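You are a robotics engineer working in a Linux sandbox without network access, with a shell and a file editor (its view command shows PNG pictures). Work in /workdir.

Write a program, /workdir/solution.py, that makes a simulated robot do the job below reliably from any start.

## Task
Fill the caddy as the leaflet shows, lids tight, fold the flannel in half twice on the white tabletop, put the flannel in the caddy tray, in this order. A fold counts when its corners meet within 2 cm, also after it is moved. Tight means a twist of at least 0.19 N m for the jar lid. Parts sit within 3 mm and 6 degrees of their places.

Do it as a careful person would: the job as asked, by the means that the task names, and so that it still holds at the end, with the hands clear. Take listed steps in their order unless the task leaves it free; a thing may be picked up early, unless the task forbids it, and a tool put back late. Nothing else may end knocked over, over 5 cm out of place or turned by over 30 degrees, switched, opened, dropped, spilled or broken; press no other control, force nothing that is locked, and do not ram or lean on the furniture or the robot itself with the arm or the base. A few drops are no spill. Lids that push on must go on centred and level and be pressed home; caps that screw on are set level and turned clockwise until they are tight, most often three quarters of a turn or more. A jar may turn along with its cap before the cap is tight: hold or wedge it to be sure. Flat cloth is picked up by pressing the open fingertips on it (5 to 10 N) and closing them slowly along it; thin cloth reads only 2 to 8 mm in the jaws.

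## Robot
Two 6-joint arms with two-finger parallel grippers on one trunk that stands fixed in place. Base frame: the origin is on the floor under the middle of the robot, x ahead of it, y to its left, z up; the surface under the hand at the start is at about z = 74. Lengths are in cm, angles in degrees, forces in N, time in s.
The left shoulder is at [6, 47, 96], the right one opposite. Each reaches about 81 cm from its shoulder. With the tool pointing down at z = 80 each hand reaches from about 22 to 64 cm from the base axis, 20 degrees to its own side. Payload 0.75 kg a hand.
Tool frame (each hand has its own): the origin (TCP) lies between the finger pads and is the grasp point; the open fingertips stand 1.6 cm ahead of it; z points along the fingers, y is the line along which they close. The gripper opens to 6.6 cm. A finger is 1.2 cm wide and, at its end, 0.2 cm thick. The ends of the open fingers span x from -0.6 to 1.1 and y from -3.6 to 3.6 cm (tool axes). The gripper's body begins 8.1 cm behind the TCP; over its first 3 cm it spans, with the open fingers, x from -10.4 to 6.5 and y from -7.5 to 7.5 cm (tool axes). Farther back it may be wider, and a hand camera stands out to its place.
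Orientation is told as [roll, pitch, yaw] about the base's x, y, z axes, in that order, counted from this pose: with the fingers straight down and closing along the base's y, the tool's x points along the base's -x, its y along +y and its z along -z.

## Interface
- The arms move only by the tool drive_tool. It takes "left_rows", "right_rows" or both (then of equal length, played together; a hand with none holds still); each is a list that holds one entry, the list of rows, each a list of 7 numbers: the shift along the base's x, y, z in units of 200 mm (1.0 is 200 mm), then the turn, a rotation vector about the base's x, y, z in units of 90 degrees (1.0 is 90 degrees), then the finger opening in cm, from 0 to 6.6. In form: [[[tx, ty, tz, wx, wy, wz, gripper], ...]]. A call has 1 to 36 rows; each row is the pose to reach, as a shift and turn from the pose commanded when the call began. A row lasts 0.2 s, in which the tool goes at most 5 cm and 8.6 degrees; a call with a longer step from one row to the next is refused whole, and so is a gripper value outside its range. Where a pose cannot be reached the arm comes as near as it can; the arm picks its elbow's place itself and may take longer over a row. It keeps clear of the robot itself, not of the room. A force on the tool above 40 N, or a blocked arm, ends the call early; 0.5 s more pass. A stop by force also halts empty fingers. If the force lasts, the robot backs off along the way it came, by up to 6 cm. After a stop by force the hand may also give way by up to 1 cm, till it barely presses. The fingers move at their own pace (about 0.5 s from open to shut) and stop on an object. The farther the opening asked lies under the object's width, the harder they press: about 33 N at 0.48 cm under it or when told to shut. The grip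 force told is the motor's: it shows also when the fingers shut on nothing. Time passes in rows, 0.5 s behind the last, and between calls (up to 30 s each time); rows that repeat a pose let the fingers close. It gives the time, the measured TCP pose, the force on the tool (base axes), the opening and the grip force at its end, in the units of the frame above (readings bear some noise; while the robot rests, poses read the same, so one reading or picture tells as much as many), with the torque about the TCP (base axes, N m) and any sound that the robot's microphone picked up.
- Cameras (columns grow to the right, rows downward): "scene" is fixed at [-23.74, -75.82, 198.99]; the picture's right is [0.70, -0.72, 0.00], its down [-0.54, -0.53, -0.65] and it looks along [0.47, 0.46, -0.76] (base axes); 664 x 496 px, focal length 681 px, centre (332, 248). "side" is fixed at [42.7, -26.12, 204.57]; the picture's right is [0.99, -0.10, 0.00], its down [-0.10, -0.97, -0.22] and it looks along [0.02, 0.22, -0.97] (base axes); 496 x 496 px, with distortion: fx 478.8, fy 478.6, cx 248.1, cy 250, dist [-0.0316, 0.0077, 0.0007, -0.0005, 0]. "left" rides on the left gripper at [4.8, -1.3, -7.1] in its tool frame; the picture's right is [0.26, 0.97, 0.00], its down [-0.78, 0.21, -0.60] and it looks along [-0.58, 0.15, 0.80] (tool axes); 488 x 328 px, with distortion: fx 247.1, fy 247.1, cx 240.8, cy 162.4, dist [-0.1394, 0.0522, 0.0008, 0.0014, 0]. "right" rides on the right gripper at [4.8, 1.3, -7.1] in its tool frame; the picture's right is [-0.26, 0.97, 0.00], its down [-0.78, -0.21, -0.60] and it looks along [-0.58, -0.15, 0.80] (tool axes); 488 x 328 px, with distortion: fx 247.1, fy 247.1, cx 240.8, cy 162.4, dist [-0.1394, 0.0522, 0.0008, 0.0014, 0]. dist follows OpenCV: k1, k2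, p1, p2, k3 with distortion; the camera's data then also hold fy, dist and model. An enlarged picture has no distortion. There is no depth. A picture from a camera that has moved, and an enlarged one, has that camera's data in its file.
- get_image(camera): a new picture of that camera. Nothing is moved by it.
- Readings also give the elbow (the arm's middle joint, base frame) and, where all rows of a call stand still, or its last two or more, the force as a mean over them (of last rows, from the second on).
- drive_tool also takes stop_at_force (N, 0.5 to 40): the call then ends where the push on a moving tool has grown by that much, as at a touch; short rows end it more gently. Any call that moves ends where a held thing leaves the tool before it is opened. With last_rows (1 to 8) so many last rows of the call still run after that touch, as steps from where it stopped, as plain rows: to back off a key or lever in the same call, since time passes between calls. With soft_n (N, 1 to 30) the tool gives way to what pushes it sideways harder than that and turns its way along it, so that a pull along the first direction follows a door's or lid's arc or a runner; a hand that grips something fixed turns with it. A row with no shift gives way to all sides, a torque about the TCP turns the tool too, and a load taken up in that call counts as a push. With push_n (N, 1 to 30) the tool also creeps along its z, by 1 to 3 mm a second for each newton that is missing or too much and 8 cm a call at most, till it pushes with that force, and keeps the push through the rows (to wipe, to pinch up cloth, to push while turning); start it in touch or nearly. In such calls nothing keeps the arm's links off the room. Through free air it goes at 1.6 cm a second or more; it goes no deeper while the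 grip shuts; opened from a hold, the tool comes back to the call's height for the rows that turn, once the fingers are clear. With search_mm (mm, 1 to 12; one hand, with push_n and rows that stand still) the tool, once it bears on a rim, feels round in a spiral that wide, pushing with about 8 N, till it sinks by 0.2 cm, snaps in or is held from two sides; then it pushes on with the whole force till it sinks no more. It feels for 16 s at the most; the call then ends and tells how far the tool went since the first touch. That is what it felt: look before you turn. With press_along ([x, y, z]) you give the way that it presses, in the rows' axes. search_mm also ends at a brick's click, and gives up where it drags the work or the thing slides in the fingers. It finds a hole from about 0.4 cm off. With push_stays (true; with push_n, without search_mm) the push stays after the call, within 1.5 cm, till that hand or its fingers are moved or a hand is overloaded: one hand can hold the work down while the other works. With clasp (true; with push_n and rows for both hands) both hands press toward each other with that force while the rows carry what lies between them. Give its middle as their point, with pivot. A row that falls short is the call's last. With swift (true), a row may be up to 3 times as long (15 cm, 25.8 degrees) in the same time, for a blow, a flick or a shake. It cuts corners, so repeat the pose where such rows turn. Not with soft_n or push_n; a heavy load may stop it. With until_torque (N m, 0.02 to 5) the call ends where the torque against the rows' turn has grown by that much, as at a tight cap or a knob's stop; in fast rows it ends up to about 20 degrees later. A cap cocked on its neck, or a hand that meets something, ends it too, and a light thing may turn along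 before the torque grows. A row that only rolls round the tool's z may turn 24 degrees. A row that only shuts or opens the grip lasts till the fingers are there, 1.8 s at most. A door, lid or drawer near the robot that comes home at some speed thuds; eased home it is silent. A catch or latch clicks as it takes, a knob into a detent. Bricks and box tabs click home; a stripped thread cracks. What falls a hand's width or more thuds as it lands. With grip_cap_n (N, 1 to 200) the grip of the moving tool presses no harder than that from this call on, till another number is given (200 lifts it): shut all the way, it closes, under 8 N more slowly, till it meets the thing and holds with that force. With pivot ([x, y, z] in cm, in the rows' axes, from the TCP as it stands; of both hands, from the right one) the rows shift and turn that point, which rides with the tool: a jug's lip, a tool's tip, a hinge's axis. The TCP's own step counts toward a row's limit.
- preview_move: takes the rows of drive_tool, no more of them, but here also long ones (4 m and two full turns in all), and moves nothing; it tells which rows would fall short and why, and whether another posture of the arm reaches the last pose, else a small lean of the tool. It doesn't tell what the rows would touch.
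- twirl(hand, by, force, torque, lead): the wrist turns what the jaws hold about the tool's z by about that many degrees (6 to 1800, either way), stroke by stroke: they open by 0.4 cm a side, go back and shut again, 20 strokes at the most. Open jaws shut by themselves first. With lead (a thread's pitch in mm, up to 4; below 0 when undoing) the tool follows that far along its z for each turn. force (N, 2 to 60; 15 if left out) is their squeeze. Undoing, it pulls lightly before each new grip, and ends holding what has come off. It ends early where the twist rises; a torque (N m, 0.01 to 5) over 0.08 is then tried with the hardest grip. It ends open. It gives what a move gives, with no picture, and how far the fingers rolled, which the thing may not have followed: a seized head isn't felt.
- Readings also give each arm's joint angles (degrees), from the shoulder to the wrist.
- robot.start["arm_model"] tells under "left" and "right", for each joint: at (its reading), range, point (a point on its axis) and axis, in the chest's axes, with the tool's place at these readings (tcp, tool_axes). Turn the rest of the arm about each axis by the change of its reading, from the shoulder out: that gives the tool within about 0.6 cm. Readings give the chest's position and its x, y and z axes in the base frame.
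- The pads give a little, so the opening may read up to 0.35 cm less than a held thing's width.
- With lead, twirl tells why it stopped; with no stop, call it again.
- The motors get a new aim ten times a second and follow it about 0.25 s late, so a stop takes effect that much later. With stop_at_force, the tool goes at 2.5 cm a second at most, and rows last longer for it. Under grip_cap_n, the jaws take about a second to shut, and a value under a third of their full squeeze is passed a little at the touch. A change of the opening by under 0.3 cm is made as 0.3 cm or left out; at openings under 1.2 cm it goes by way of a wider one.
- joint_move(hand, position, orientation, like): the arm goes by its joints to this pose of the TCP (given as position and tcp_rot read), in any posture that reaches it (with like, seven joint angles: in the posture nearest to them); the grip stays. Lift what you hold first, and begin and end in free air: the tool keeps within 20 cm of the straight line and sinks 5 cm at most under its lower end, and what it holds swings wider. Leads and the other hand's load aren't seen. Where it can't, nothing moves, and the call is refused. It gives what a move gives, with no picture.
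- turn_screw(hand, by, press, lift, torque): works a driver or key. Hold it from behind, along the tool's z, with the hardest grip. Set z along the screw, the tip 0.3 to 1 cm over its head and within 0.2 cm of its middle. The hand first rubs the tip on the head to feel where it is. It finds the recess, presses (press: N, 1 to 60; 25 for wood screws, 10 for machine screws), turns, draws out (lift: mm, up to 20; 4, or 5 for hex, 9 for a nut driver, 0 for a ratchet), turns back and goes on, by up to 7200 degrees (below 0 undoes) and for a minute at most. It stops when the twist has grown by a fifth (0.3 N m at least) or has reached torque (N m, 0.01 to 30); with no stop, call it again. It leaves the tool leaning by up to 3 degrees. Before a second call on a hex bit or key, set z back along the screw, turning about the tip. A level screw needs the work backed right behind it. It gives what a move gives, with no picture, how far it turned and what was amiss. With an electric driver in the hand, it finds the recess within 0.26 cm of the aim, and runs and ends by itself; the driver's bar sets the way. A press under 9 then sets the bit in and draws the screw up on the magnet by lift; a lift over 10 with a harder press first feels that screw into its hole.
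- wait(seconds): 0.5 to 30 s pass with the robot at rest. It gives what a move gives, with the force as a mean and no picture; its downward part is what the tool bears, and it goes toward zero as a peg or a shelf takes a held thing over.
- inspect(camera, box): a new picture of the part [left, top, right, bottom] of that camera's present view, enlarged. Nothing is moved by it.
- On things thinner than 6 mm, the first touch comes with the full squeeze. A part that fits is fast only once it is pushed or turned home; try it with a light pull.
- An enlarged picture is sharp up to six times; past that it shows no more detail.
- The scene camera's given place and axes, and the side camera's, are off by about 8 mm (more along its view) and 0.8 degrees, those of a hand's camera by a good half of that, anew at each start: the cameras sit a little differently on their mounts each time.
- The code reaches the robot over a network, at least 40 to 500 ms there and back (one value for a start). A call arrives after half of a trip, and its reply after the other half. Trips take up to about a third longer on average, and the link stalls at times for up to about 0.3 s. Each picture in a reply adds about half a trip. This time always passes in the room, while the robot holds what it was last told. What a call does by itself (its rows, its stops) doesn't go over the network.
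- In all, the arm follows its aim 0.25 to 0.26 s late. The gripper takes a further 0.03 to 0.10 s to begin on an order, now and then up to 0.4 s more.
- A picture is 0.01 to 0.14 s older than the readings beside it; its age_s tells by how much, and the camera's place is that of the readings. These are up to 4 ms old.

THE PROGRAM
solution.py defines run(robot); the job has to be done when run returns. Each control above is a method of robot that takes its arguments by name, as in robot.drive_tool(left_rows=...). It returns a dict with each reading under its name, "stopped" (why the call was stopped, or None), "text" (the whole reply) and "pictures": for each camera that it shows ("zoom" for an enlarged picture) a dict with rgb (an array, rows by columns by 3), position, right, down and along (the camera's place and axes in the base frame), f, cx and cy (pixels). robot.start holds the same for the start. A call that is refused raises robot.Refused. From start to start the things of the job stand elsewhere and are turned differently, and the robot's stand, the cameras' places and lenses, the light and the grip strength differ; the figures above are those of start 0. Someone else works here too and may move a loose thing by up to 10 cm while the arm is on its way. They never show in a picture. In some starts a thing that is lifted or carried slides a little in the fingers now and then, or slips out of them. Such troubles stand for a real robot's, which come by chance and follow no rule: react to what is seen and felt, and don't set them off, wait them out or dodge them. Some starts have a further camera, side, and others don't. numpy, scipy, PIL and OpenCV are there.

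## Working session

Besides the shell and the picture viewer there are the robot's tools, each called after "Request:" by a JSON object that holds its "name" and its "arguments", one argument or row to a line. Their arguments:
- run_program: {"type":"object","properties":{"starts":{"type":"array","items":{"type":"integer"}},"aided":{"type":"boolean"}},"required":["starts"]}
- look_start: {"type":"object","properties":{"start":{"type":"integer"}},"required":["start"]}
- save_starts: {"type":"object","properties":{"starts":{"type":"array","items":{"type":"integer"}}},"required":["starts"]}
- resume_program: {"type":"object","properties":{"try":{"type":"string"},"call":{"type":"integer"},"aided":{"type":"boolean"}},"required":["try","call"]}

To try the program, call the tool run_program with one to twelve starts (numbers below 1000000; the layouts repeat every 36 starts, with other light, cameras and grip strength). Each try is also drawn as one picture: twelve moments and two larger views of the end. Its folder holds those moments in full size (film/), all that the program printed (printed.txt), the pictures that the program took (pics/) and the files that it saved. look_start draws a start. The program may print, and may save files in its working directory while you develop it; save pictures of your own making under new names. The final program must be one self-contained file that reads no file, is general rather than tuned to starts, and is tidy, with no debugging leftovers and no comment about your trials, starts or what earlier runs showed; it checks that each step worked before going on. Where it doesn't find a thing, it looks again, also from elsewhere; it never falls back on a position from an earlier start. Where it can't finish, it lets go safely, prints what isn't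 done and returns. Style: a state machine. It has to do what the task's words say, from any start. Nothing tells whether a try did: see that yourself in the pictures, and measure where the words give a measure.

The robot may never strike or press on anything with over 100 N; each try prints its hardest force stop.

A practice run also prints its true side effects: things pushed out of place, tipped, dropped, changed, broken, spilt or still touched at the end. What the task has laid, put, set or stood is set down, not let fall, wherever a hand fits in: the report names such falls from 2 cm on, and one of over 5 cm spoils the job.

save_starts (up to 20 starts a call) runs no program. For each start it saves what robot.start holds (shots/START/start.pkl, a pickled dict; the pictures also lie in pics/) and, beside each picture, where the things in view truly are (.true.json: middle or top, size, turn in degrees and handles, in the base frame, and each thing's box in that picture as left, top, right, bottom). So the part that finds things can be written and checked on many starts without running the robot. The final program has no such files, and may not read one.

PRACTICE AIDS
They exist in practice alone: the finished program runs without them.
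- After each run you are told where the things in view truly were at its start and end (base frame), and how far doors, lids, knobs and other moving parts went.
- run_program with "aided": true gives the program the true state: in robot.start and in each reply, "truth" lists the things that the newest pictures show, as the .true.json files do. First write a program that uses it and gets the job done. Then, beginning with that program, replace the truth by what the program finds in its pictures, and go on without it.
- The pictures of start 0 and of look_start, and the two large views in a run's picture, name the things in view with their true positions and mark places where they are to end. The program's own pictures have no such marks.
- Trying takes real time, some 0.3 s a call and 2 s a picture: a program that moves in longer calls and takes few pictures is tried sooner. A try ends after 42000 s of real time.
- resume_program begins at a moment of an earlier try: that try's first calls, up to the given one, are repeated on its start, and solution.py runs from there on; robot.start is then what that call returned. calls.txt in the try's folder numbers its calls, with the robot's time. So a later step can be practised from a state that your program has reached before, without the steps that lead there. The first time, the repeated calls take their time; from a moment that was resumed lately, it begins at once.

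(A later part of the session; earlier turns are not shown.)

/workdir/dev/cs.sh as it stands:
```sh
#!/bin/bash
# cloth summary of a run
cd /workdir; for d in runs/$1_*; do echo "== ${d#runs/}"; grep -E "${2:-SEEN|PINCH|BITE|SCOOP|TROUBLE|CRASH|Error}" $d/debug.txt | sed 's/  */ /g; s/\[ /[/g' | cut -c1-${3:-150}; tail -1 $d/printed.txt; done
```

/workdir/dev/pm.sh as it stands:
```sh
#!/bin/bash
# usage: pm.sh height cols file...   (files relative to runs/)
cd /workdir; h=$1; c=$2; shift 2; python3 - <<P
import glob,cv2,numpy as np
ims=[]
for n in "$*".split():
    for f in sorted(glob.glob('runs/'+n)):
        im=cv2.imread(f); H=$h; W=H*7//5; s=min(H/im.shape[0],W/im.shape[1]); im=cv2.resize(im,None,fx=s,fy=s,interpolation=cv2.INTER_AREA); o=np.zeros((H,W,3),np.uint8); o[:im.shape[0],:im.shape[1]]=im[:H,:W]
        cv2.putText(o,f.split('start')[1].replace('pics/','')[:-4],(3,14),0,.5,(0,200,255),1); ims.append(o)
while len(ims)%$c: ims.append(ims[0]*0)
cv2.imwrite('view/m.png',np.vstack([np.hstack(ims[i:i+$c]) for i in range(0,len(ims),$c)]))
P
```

Request:
{"name": "run_program", "arguments": {
  "starts": [33,105,141]
}}

```text
start 33: the program ran to its end; ended at 207 s after 89 calls; force stops 0; side effects: none; picture: runs/080_start33/film.png
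truly, at the start (base frame, cm): caddy middle [46.9, -31.0, 75.5], turned 70.0 degrees; soaking jar middle [32.6, 28.0, 76.8], turned -9.0 degrees; ring sieve middle [32.9, 40.0, 76.3], turned 20.0 degrees; silver wash bottle middle [48.6, 54.4, 78.5], turned 135.0 degrees; eye loupe middle [44.2, 34.2, 76.2], turned -122.0 degrees; ring brush middle [26.3, 32.2, 78.5], turned -59.0 degrees; jar lid middle [54.0, 41.6, 74.7], turned 42.0 degrees; bottle cap middle [50.0, 23.3, 75.0], turned -127.0 degrees; flannel middle [47.0, 6.3, 74.2], its own corners [[30.8, 19.1, 74.1], [33.7, -9.3, 74.3], [63.2, -6.6, 74.1], [60.5, 21.9, 74.1]], 97% lying open; white tabletop top [56.2, 7.5, 74.0], turned -90.0 degrees; caddy tray top [42.6, -29.5, 74.8], turned 70.0 degrees
truly, at the end (base frame, cm): caddy middle [46.9, -31.0, 75.5], turned 70.0 degrees; soaking jar middle [32.6, 28.0, 76.8], turned -9.0 degrees; ring sieve middle [32.9, 40.0, 76.3], turned 20.0 degrees; silver wash bottle middle [48.6, 54.4, 78.5], turned 135.0 degrees; eye loupe middle [44.2, 34.2, 76.2], turned -122.0 degrees; ring brush middle [26.3, 32.2, 78.5], turned -59.0 degrees; jar lid middle [54.0, 41.6, 74.7], turned 42.0 degrees; bottle cap middle [50.0, 23.3, 75.0], turned -127.0 degrees; flannel middle [34.6, 1.7, 74.4], its own corners [[42.3, -4.9, 74.3], [41.8, -5.0, 74.2], [40.8, -5.9, 74.1], [42.1, -5.3, 74.4]], 26% lying open; white tabletop top [56.2, 7.5, 74.0], turned -90.0 degrees; caddy tray top [42.6, -29.5, 74.8], turned 70.0 degrees

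start 105: the program ran to its end; ended at 216 s after 94 calls; force stops 0; side effects: none; picture: runs/080_start105/film.png
truly, at the start (base frame, cm): caddy middle [46.9, -31.1, 75.5], turned 70.0 degrees; soaking jar middle [32.6, 27.9, 76.8], turned -9.0 degrees; ring sieve middle [32.9, 40.0, 76.3], turned 20.0 degrees; silver wash bottle middle [48.6, 54.3, 78.5], turned 135.0 degrees; eye loupe middle [44.2, 34.2, 76.2], turned -122.0 degrees; ring brush middle [26.3, 32.2, 78.5], turned -59.0 degrees; jar lid middle [54.0, 41.6, 74.7], turned 42.0 degrees; bottle cap middle [50.0, 23.3, 75.0], turned -127.0 degrees; flannel middle [47.0, 6.3, 74.2], its own corners [[30.8, 19.1, 74.1], [33.6, -9.3, 74.3], [63.2, -6.6, 74.1], [60.5, 21.9, 74.1]], 97% lying open; white tabletop top [56.2, 7.5, 74.0], turned -90.0 degrees; caddy tray top [42.6, -29.5, 74.8], turned 70.0 degrees
truly, at the end (base frame, cm): caddy middle [46.9, -31.1, 75.5], turned 70.0 degrees; soaking jar middle [32.6, 27.9, 76.8], turned -9.0 degrees; ring sieve middle [32.9, 40.0, 76.3], turned 20.0 degrees; silver wash bottle middle [48.6, 54.3, 78.5], turned 135.0 degrees; eye loupe middle [44.2, 34.2, 76.2], turned -122.0 degrees; ring brush middle [26.3, 32.2, 78.5], turned -59.0 degrees; jar lid middle [54.0, 41.6, 74.7], turned 42.0 degrees; bottle cap middle [50.0, 23.3, 75.0], turned -127.0 degrees; flannel middle [34.5, 1.6, 74.4], its own corners [[40.4, -6.3, 74.2], [43.1, -4.1, 74.3], [40.6, -5.8, 74.1], [40.6, -6.5, 74.4]], 27% lying open; white tabletop top [56.2, 7.5, 74.0], turned -90.0 degrees; caddy tray top [42.6, -29.5, 74.8], turned 70.0 degrees

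start 141: the program ran to its end; ended at 201 s after 86 calls; force stops 0; side effects: none; picture: runs/080_start141/film.png
truly, at the start (base frame, cm): caddy middle [46.9, -31.1, 75.5], turned 70.0 degrees; soaking jar middle [32.6, 27.9, 76.8], turned -9.0 degrees; ring sieve middle [32.9, 40.0, 76.3], turned 20.0 degrees; silver wash bottle middle [48.6, 54.3, 78.5], turned 135.0 degrees; eye loupe middle [44.2, 34.2, 76.2], turned -122.0 degrees; ring brush middle [26.3, 32.2, 78.5], turned -59.0 degrees; jar lid middle [54.0, 41.6, 74.7], turned 42.0 degrees; bottle cap middle [50.0, 23.3, 75.0], turned -127.0 degrees; flannel middle [47.0, 6.3, 74.2], its own corners [[30.8, 19.1, 74.1], [33.6, -9.3, 74.3], [63.2, -6.6, 74.1], [60.5, 21.9, 74.1]], 97% lying open; white tabletop top [56.2, 7.5, 74.0], turned -90.0 degrees; caddy tray top [42.6, -29.5, 74.8], turned 70.0 degrees
truly, at the end (base frame, cm): caddy middle [46.9, -31.1, 75.5], turned 70.0 degrees; soaking jar middle [32.6, 27.9, 76.8], turned -9.0 degrees; ring sieve middle [32.9, 40.0, 76.3], turned 20.0 degrees; silver wash bottle middle [48.6, 54.3, 78.5], turned 135.0 degrees; eye loupe middle [44.2, 34.2, 76.2], turned -122.0 degrees; ring brush middle [26.3, 32.2, 78.5], turned -59.0 degrees; jar lid middle [54.0, 41.6, 74.7], turned 42.0 degrees; bottle cap middle [50.0, 23.3, 75.0], turned -127.0 degrees; flannel middle [39.8, 2.7, 74.5], its own corners [[52.0, -4.4, 74.1], [25.7, -1.9, 74.1], [26.7, -2.3, 74.3], [52.1, -4.7, 74.2]], 43% lying open; white tabletop top [56.2, 7.5, 74.0], turned -90.0 degrees; caddy tray top [42.6, -29.5, 74.8], turned 70.0 degrees; leaflet middle [77.1, -5.0, 87.3], turned -91.0 degrees
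fold_twice: the fingers do not hold the flannel as meant
not done:
```

```bash
cd /workdir; dev/cs.sh 080 'SEEN|PINCH|BITE|OFF|HANG|TROUBLE|CRASH'
```

```text
== 080_start105
SEEN 5 0 [47.5 6.2 5.2] [28.2 29.7 28.7 30.1] [1. 0.9 1. 1. ] 
SEEN 20 0 [39.5 1.2 0.8] [30. 29.4 29.9 29.7] [1. 1. 0.9 1. ] 
PINCH1 0.2 0.2
SEEN 39 1 [33.9 1. 0.5] [30.2 14.7 29.9 14.9] [1. 0.7 0.8 1. ] 
SEEN 54 1 [39.9 1.6 -90.4] [30.1 15. 30.1 15. ] [1. 1. 0.9 0.5] 
PINCH2 0.42 6.58 
BITE 0.42 0.28 
BITE 0.42 0.31 
BITE 0.42 0.34 
HANG 0.42 0.34 
SEEN 94 2 [35.1 1.5 -2.9] [14.8 16.8 15.8 14.5] [1. 0.9 0.9 1. ] 
== 080_start141
SEEN 5 0 [47.5 6.4 5.3] [28.3 29.6 28.7 30.2] [1. 0.8 1. 1. ] 
SEEN 20 0 [39.5 1.3 0.8] [30.1 30. 30. 29.5] [1. 0.9 0.7 1. ] 
PINCH1 0.22 0.22
SEEN 39 1 [34.3 1.3 1.3] [30.3 14.8 30. 15. ] [1. 0.5 0.9 1. ] 
SEEN 54 1 [40.1 1.9 -88.3] [29.7 15. 30.5 15. ] [1. 1. 0.9 0.4] 
SEEN 58 1 [40. 1.9 -89.8] [30.1 15. 30. 15. ] [1. 1. 0.9 0.6] 
PINCH2 0.35 6.6 
BITE 0.35 0.31 
BITE 0.35 0.88 
TROUBLE 79 fold_twice the fingers do not hold the flannel as meant [(array([40.13, 7.07, 75.69]), 0.35), (array([39.72, -1.14, 76.25]), 0.88)]
not done: 
== 080_start33
SEEN 5 0 [47.5 6.3 5.1] [28.3 29.6 28.6 30.2] [1. 0.8 1. 1. ] 
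SEEN 20 0 [39.6 1.3 0.4] [29.9 29.6 30. 29.7] [1. 1. 0.9 1. ] 
PINCH1 0.21 0.2
SEEN 36 1 [33.8 0.6 1.1] [30.3 14.7 29.8 14.9] [1. 0.7 0.9 1. ] 
SEEN 51 1 [40. 1.7 -89.7] [30.1 15. 30. 15. ] [1. 1. 1. 0.6] 
PINCH2 0.35 6.57 
BITE 0.36 0.38 
BITE 0.35 0.36 
BITE 0.35 0.48 
HANG 0.35 0.48 
SEEN 89 2 [35.1 1.9 0.9] [15. 15. 15.6 15.3] [1. 1. 1. 1.] 
```

```bash
cd /workdir; cat dev/row.sh; ls runs/080_start141; dev/pm.sh 250 5 080_start33/b1.jpg 080_start33/b2.jpg 080_start33/b3.jpg 080_start33/b4.jpg 080_start33/b5.jpg 080_start105/b1.jpg 080_start105/b2.jpg 080_start105/b3.jpg 080_start105/b4.jpg 080_start105/b5.jpg 080_start141/b1.jpg 080_start141/b2.jpg 080_start141/b3.jpg
```

```text
#!/bin/bash
# usage: row.sh RUN height cols names...
cd /workdir; r=$1; h=$2; c=$3; shift 3; python3 - <<P
import glob,cv2,numpy as np,os
ims=[]
for d in sorted(glob.glob('runs/${r}_*')):
    for n in "$*".split():
        im=cv2.imread(f'{d}/{n}.jpg'); H=$h; W=H*4//3
        im=np.zeros((H,W,3),np.uint8) if im is None else cv2.resize(im,(W,H),interpolation=cv2.INTER_AREA)
        cv2.putText(im,d.split("start")[1]+' '+n,(3,14),0,.5,(0,200,255),1); ims.append(im)
while len(ims)%$c: ims.append(ims[0]*0)
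cv2.imwrite('view/m.png',np.vstack([np.hstack(ims[i:i+$c]) for i in range(0,len(ims),$c)]))
P
001_trouble_.jpg
001_trouble_.pk
002_trouble_.jpg
002_trouble_.pk
003_trouble_.jpg
003_trouble_.pk
b1.jpg
b2.jpg
b3.jpg
calls.txt
debug.txt
film
film.png
log.pkl
pics
printed.txt
solution.py
```

View /workdir/view/m.png

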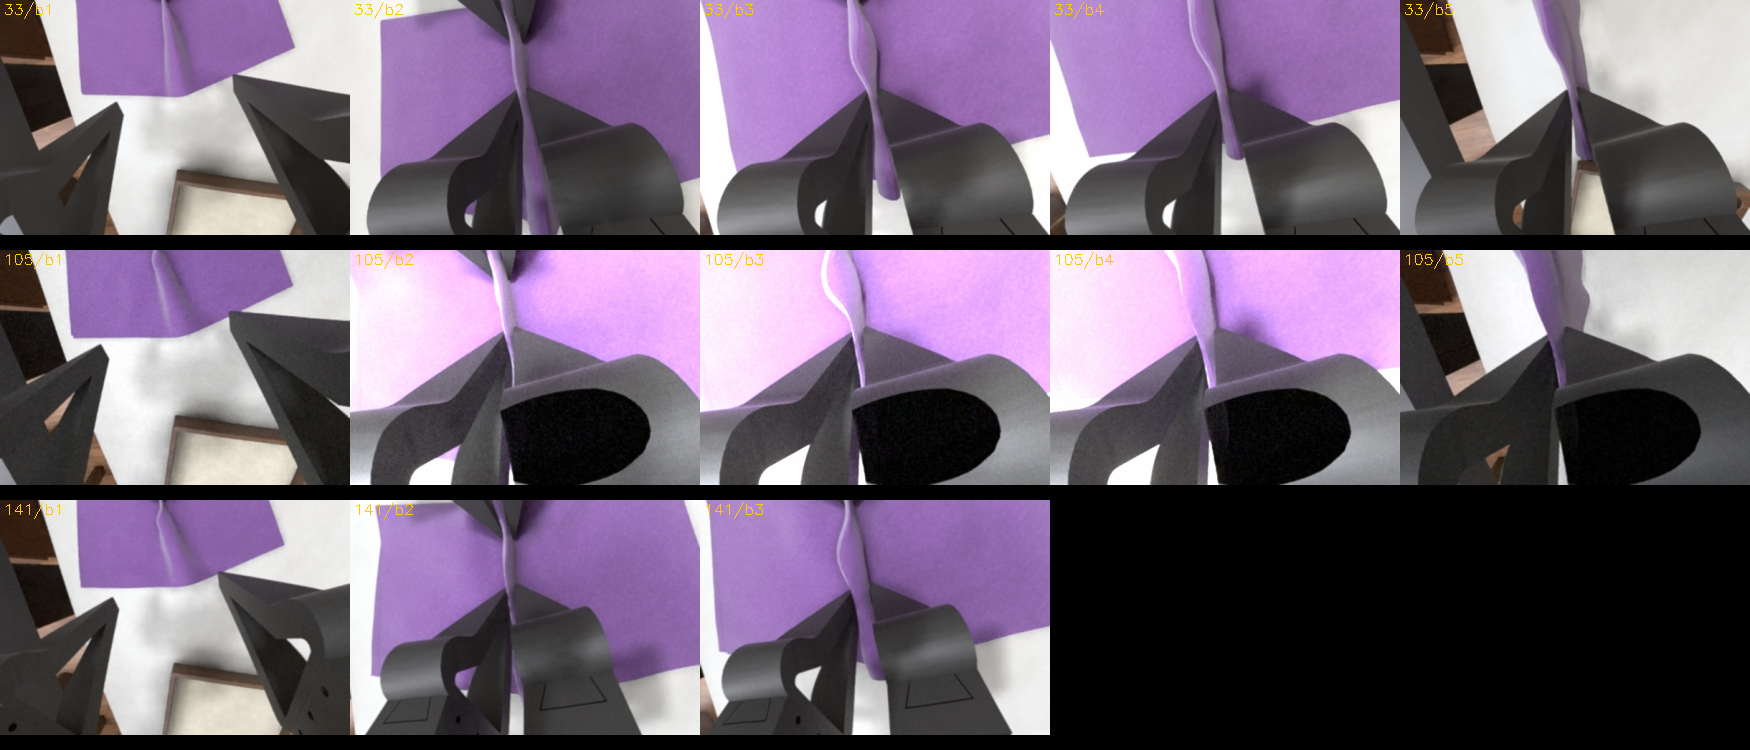

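```bash
cd /workdir; ls; ls dev | tr '\n' ' '; ls runs | sed 's/_start.*//' | uniq -c | awk '{printf "%s:%s ",$2,$1}'; ls *.md dev/*.md 2>/dev/null
```

```text
__pycache__
cache
dev
pics
runs
shots
solution.py
src
start0
view
calib0.py calls.py cl0.py cl1.py cl10.py cl11.py cl12.py cl13.py cl14.py cl15.py cl16.py cl17.py cl18.py cl19.py cl2.py cl3.py cl4.py cl5.py cl6.py cl7.py cl8.py cl9.py common.py cs.sh dr.sh dry.py exp1.py exp10.py exp11.py exp12.py exp13.py exp14.py exp15.py exp16.py exp17.py exp18.py exp19.py exp2.py exp20.py exp21.py exp22.py exp23.py exp24.py exp25.py exp26.py exp27.py exp28.py exp29.py exp3.py exp30.py exp31.py exp32.py exp33.py exp34.py exp35.py exp36.py exp37.py exp38.py exp39.py exp4.py exp40.py exp41.py exp42.py exp43.py exp44.py exp45.py exp46.py exp47.py exp48.py exp49.py exp5.py exp50.py exp51.py exp52.py exp53.py exp54.py exp55.py exp56.py exp57.py exp58.py exp59.py exp6.py exp60.py exp61.py exp7.py exp8.py exp9.py exp_base.py grid.sh harness.py kin0.py lay.py lib.py mk.sh mk2.sh mock.py mont.py pm.sh pnp0.py rect.py roll.py row.sh show.py sum.sh t1.py t10.py t2.py t3.py t4.py t5.py t6.py t7.py t8.py t9.py tail.py tf.py tf2.py tp.py tq.py tq10.py tq11.py tq12.py tq13.py tq2.py tq3.py tq4.py tq5.py tq6.py tq7.py tq8.py tq9.py tr2.py tr3.py trace.py ts.py 003:1 005:3 006:1 007:3 008:1 009:1 010:1 011:1 012:1 013:3 014:1 015:1 016:5 017:6 018:6 019:12 020:6 021:6 022:6 023:6 024:6 025:1 026:5 027:5 028:6 029:4 030:6 031:8 032:6 033:8 034:1 035:1 036:1 037:2 038:3 039:3 040:3 041:6 042:6 043:4 044:6 045:8 046:2 047:2 048:2 049:6 050:4 051:3 052:6 053:6 054:6 055:6 056:6 057:6 058:6 059:6 060:3 061:6 062:6 063:4 064:6 065:4 066:6 067:6 068:6 069:4 070:4 071:6 072:6 073:6 074:6 075:6 076:1 077:1 078:1 079:3 080:3 NOTES.md
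```

```bash
cd /workdir; for r in 053 054 055 056 057 058 059 060 061 062 063 064 065 066 067 068 069 070 071 072 073 074; do for d in runs/${r}_*; do echo "${d#runs/} $(grep -iE 'pinch|bite|width' $d/debug.txt | sed 's/  */ /g' | cut -c1-60 | head -4 | tr '\n' '|')"; done; done | cut -c1-220 | head -90
```

```text
053_start105 width 0.2 0.2 [-0.07 0.12 0.05] [-0.08 -0.04 -0.12] [ 0. -0.|width 0.31 [-0.09 0.08 -0.14] [ 0.14 -0.05 -0.13]|
053_start141 width 0.22 0.22 [-0.09 0.02 0.02] [-0.21 -0.02 -0.04] [ 0.21|width 0.46 [-0.1 0.08 -0.21] [-0.02 0.09 -0.21]|
053_start177 width 0.19 0.25 [-0. -0. 0.] [-0.13 -0.08 -0.14] [ 0.17 -0.2|width 0.32 [-0.11 0.11 -0.21] [-0.07 -0.13 -0.22]|
053_start213 width 0.24 0.24 [-0.08 -0.08 0.17] [-0.14 -0.07 -0.15] [ 0.2|width 0.36 [-0.07 0.02 -0.02] [ 0.04 -0.07 -0.01]|
053_start33 width 0.2 0.2 [-0.06 -0.09 -0.02] [-0.26 -0.19 -0.09] [ 0.15|width 0.28 [-0.09 0.04 -0.2 ] [ 0.1 -0.06 -0.21]|
053_start69 width 0.23 0.32 [-0.12 -0.01 -0.04] [ 0.01 0.05 -0.13] [ 0.0|width 0.32 [-0.1 0.17 -0.29] [-0.07 -0.08 -0.31]|
054_start105 width 0.2 0.2 [-0.06 0. 0.04] [-0.2 0.07 -0.12] [ 0.22 -0.26|width 0.31 [-0.09 -0. -0.15] [ 0.13 -0.06 -0.15]|
054_start141 width 0.22 0.22 [-0.09 0.08 0.02] [ 0.03 -0.03 -0.08] [-0. 0|width 0.33 [-0.03 0.08 -0.21] [-0.02 0.09 -0.23]|
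054_start177 width 0.19 0.19 [-0.1 0.03 -0.02] [-0. -0.18 -0.14] [-0.03 0|width 0.29 [-0.15 0.07 -0.18] [-0.03 -0.22 -0.18]|
054_start213 width 0.19 0.19 [-0.02 -0.07 0.17] [-0.16 -0.05 -0.16] [ 0.1|width 0.38 [-0.06 0.05 -0.01] [ 0.25 -0.14 -0.03]|
054_start33 width 0.53 0.43 [-0.21 0.06 -0.01] [-0.13 -0.1 -0.09] [-0.04|width 0.45 [ 0.02 -0.01 -0.21] [ 0.13 -0.12 -0.17]|
054_start69 width stopped in row 7 (left hand): the held t 0.19 0.21 [-0|width 0.36 [-0.06 0.06 -0.27] [-0. -0.18 -0.26]|
055_start105 width 0.2 0.2 [-0.01 0.01 0.04] [-0.03 -0.08 -0.13] [ 0.24 -|width 0.2 [-0.1 -0.04 -0.17] [ 0.18 -0.06 -0.18]|
055_start141 width 0.29 0.31 [-0.07 0.03 0.02] [-0.1 -0.01 -0.06] [ 0.2 -|
055_start177 width 0.19 0.32 [-0.09 0.1 -0.02] [-0.09 -0.05 -0.12] [ 0.01|width 0.23 [ 0.02 -0.05 -0.21] [ 0.1 -0.09 -0.24]|
055_start213 width 0.19 0.19 [-0.01 -0.06 0.16] [-0.1 -0.07 -0.14] [ 0.2 |width 0.19 [ 0.08 -0.19 -0.06] [ 0.16 -0.19 -0.04]|
055_start33 width 0.2 0.25 [-0.03 -0.04 -0.04] [-0.02 0.01 -0.08] [ 0.09|
055_start69 width stopped in row 7 (left hand): the held t 0.21 0.25 [-0|
056_start105 width 0.2 0.2 [-0.06 0.04 0.08] [-0.14 -0.01 -0.13] [ 0.05 -|
056_start141 width 0.2 0.22 [-0.08 -0.07 0.02] [-0.12 0.01 -0.07] [ 0.28 |
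056_start177 width 0.19 0.32 [-0.05 0.07 -0.01] [-0.19 -0.07 -0.14] [ 0.0|
056_start213 width 0.26 0.26 [-0.04 -0.13 0.16] [-0.21 0.04 -0.15] [ 0.22|
056_start249 width 0.19 0.26 [-0.12 0.11 -0.26] [ 0.12 0.1 -0.08] [-0.04 |
056_start33 width 0.27 0.41 [-0.09 0.01 -0.02] [-0.18 -0.02 -0.09] [ 0.1|
057_start105 width 0.2 0.2 [ 0.01 -0.08 0.08] [-0.04 -0.06 -0.12] [ 0.1 -|
057_start141 width 0.22 0.22 [-0.06 0.05 0.02] [ 0. -0.05 -0.06] [ 0.02 -|
057_start177 width 0.19 0.27 [-0.11 0.08 -0.01] [-0.04 -0.02 -0.14] [ 0.0|
057_start213 width 0.19 0.19 [ 0.07 -0.04 0.16] [-0.05 -0.02 -0.15] [ 0.2|
057_start249 width 0.19 0.2 [-0.13 0.1 -0.23] [-0.18 -0.06 -0.08] [ 0.08 |
057_start33 width 0.2 0.2 [-0.03 -0.03 -0.04] [-0.09 -0.02 -0.07] [ 0.16|
058_start105 
058_start141 
058_start177 
058_start213 
058_start249 
058_start33 
059_start105 
059_start141 
059_start177 
059_start213 
059_start249 
059_start33 
060_start105 
060_start141 
060_start213 
061_start105 
061_start141 
061_start177 
061_start213 
061_start249 
061_start33 
062_start105 
062_start141 
062_start177 
062_start213 
062_start249 
062_start33 
063_start105 
063_start213 
063_start249 
063_start33 
064_start105 
064_start141 
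064_start177 
064_start213 
064_start249 
064_start33 
065_start141 
065_start177 
065_start213 
065_start33 
066_start105 
066_start141 
066_start177 
066_start213 
066_start249 
066_start33 
067_start105 
067_start141 
067_start177 
067_start213 
067_start249 
067_start33 
068_start105 
068_start141 
068_start177 
068_start213 
068_start249 
068_start33 
069_start141 
```

```bash
cd /workdir
cat dev/harness.py | head -60; cat dev/mk2.sh; grep -n "def tent_bite" -A45 dev/cl18.py | cut -c1-220
```

```text
# ---- development harness (never part of the final program) ----
import pickle as _pk, time as _tm, os as _os
class Logged:
    def __init__(self, robot):
        self._r = robot; self.start = robot.start; self.Refused = robot.Refused
        self.n = 0; self.truth = {}
        self._f = open('log.pkl', 'wb')
        self._put('start', {}, robot.start)
    def _put(self, name, kw, r):
        d = {k: v for k, v in r.items() if k != 'pictures'}
        d['pictures'] = {c: {k: v for k, v in p.items() if k != 'rgb'} for c, p in r.get('pictures', {}).items()}
        for t in r.get('truth') or []: self.truth[t['name']] = t
        _pk.dump((self.n, name, kw, d), self._f); self._f.flush()
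    def __getattr__(self, name):
        fn = getattr(self._r, name)
        def call(**kw):
            self.n += 1
            try: r = fn(**kw)
            except self.Refused as e:
                self._put(name, kw, {'refused': str(e)}); raise
            self._put(name, kw, r)
            return r
        return call
_dbg = open('debug.txt', 'w')
def dbg(*a):
    with np.printoptions(precision=2, suppress=True, linewidth=200):
        print(*[round(float(x), 2) if isinstance(x, (float, np.floating)) else x for x in a], file=_dbg, flush=True)

def run(robot):
    import traceback
    try: main(robot)
    except Exception: dbg('CRASH',traceback.format_exc()[-700:])
#!/bin/bash
cd /workdir; rm -f cache/count; cat src/*.py dev/harness.py dev/calib0.py dev/show.py "$@" > solution.py; python3 -m py_compile solution.py && echo ok
29:def tent_bite(robot,rig,eyes,C,lift,tilt,reach,zt,slope,ll=25,lr=38,w=6.6,F=7,sl=3.0):
30-    L,A=rig.left,rig.right; spec,fw,T=aim2(robot,rig,eyes,C,w,sl,2.8,22,0); lf=np.cross(UP,fw); log=['lift %s tilt %d reach %.1f zt %.1f off %.2f'%(lift,tilt,reach,zt,(T[2]+T[3]-T[0]-T[1])@fw/2)]
31-    def rot(k,l,f=fw): s=np.cross(UP,f)*(1 if k is L else -1); return hand_rotation(heading(s),rad(l),heading(-s))
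32-    def note(i):
33-        save('s%d'%i,eyes.look('right')); D=tc(robot,eyes)-T
34-        log.append('\n  w%.2f/%.2f tip %.1f %.1f u%s y%s'%(L.width,A.width,*[(tip(k)-T.mean(0))@fw for k in spec],(D@fw)[[2,1,0,3]].round(1),(D@lf)[[2,1,0,3]].round(1)))
35-    both(rig,{A:tip_pose(rot(A,lr),spec[A][1]+6*UP-5*lf)}); hold,a=land(rig,{L:(rot(L,ll),spec[L][1])},w,F,73.9); shut2(rig,hold,{L:0}); p=at_height(tip(L),74); E=p-11.5*lf+((spec[A][1]-p)@fw)*fw
36-    rise(rig,hold,.5); both(rig,{L:tip_at(rot(L,ll-tilt),p-lift[0]*lf+lift[1]*UP)},.8); goal=tip_at(rot(A,lr),E+reach*lf+zt*UP); note(0); save('g0',eyes.look('scene',E+6*lf+3*UP,11))
37-    both(rig,{A:shifted(goal,-4*goal[:3,2])},1.5); rig.follow({A:A.line(goal,.7)}); rig.follow({A:A.line(goal,1,least=3)}); shut2(rig,{A:A.q+A.lag},{A:0},1); note(1)
38-    d=tip(A)-tip(L); s=rad(slope); along=-d@lf*math.cos(s)-d[2]*math.sin(s); up=-d@lf*math.sin(s)+d[2]*math.cos(s); mid=at_height((tip(A)+tip(L))/2,74); hang=12
39-    ls={L:min(ll-tilt+slope,36),A:max(lr-slope,11)}; both(rig,{k:tip_at(rot(k,ls[k]),mid+s*along/2*lf+(hang+3.5+z)*UP) for k,s,z in ((L,1,0),(A,-1,up))},1.2)
40-    D=truec(robot,eyes); log.append('\n  hang z%s y%s along %.1f up %.1f'%((D-D[1])[[2,0,3],2].round(1),(D-D[1])[[2,0,3],1].round(1),along,up)); save('g1',eyes.look('scene',(tip(L)+tip(A))/2-5*UP,11))
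41-    paths=lay_two(rig,{k:rot(k,ls[k],X) for k in ls},{L:73.9,A:73.9+max(up,0)*.5},(30,1.0),-X,along/2+.05,hang,lam=20,kind='arc',h=.5); let_go(rig,paths,-X); away(rig)
42-    c=np.array([42,-6.5,74]); expect([c]*4,[c,c-14.8*X,c+14.8*(Y-X),c+14.8*Y]); G=truec(robot,eyes); save('t4',eyes.look('scene',c+7*(Y-X),12)); dbg('FOLD2',*log,'END',rel(G,-X)); return G
```

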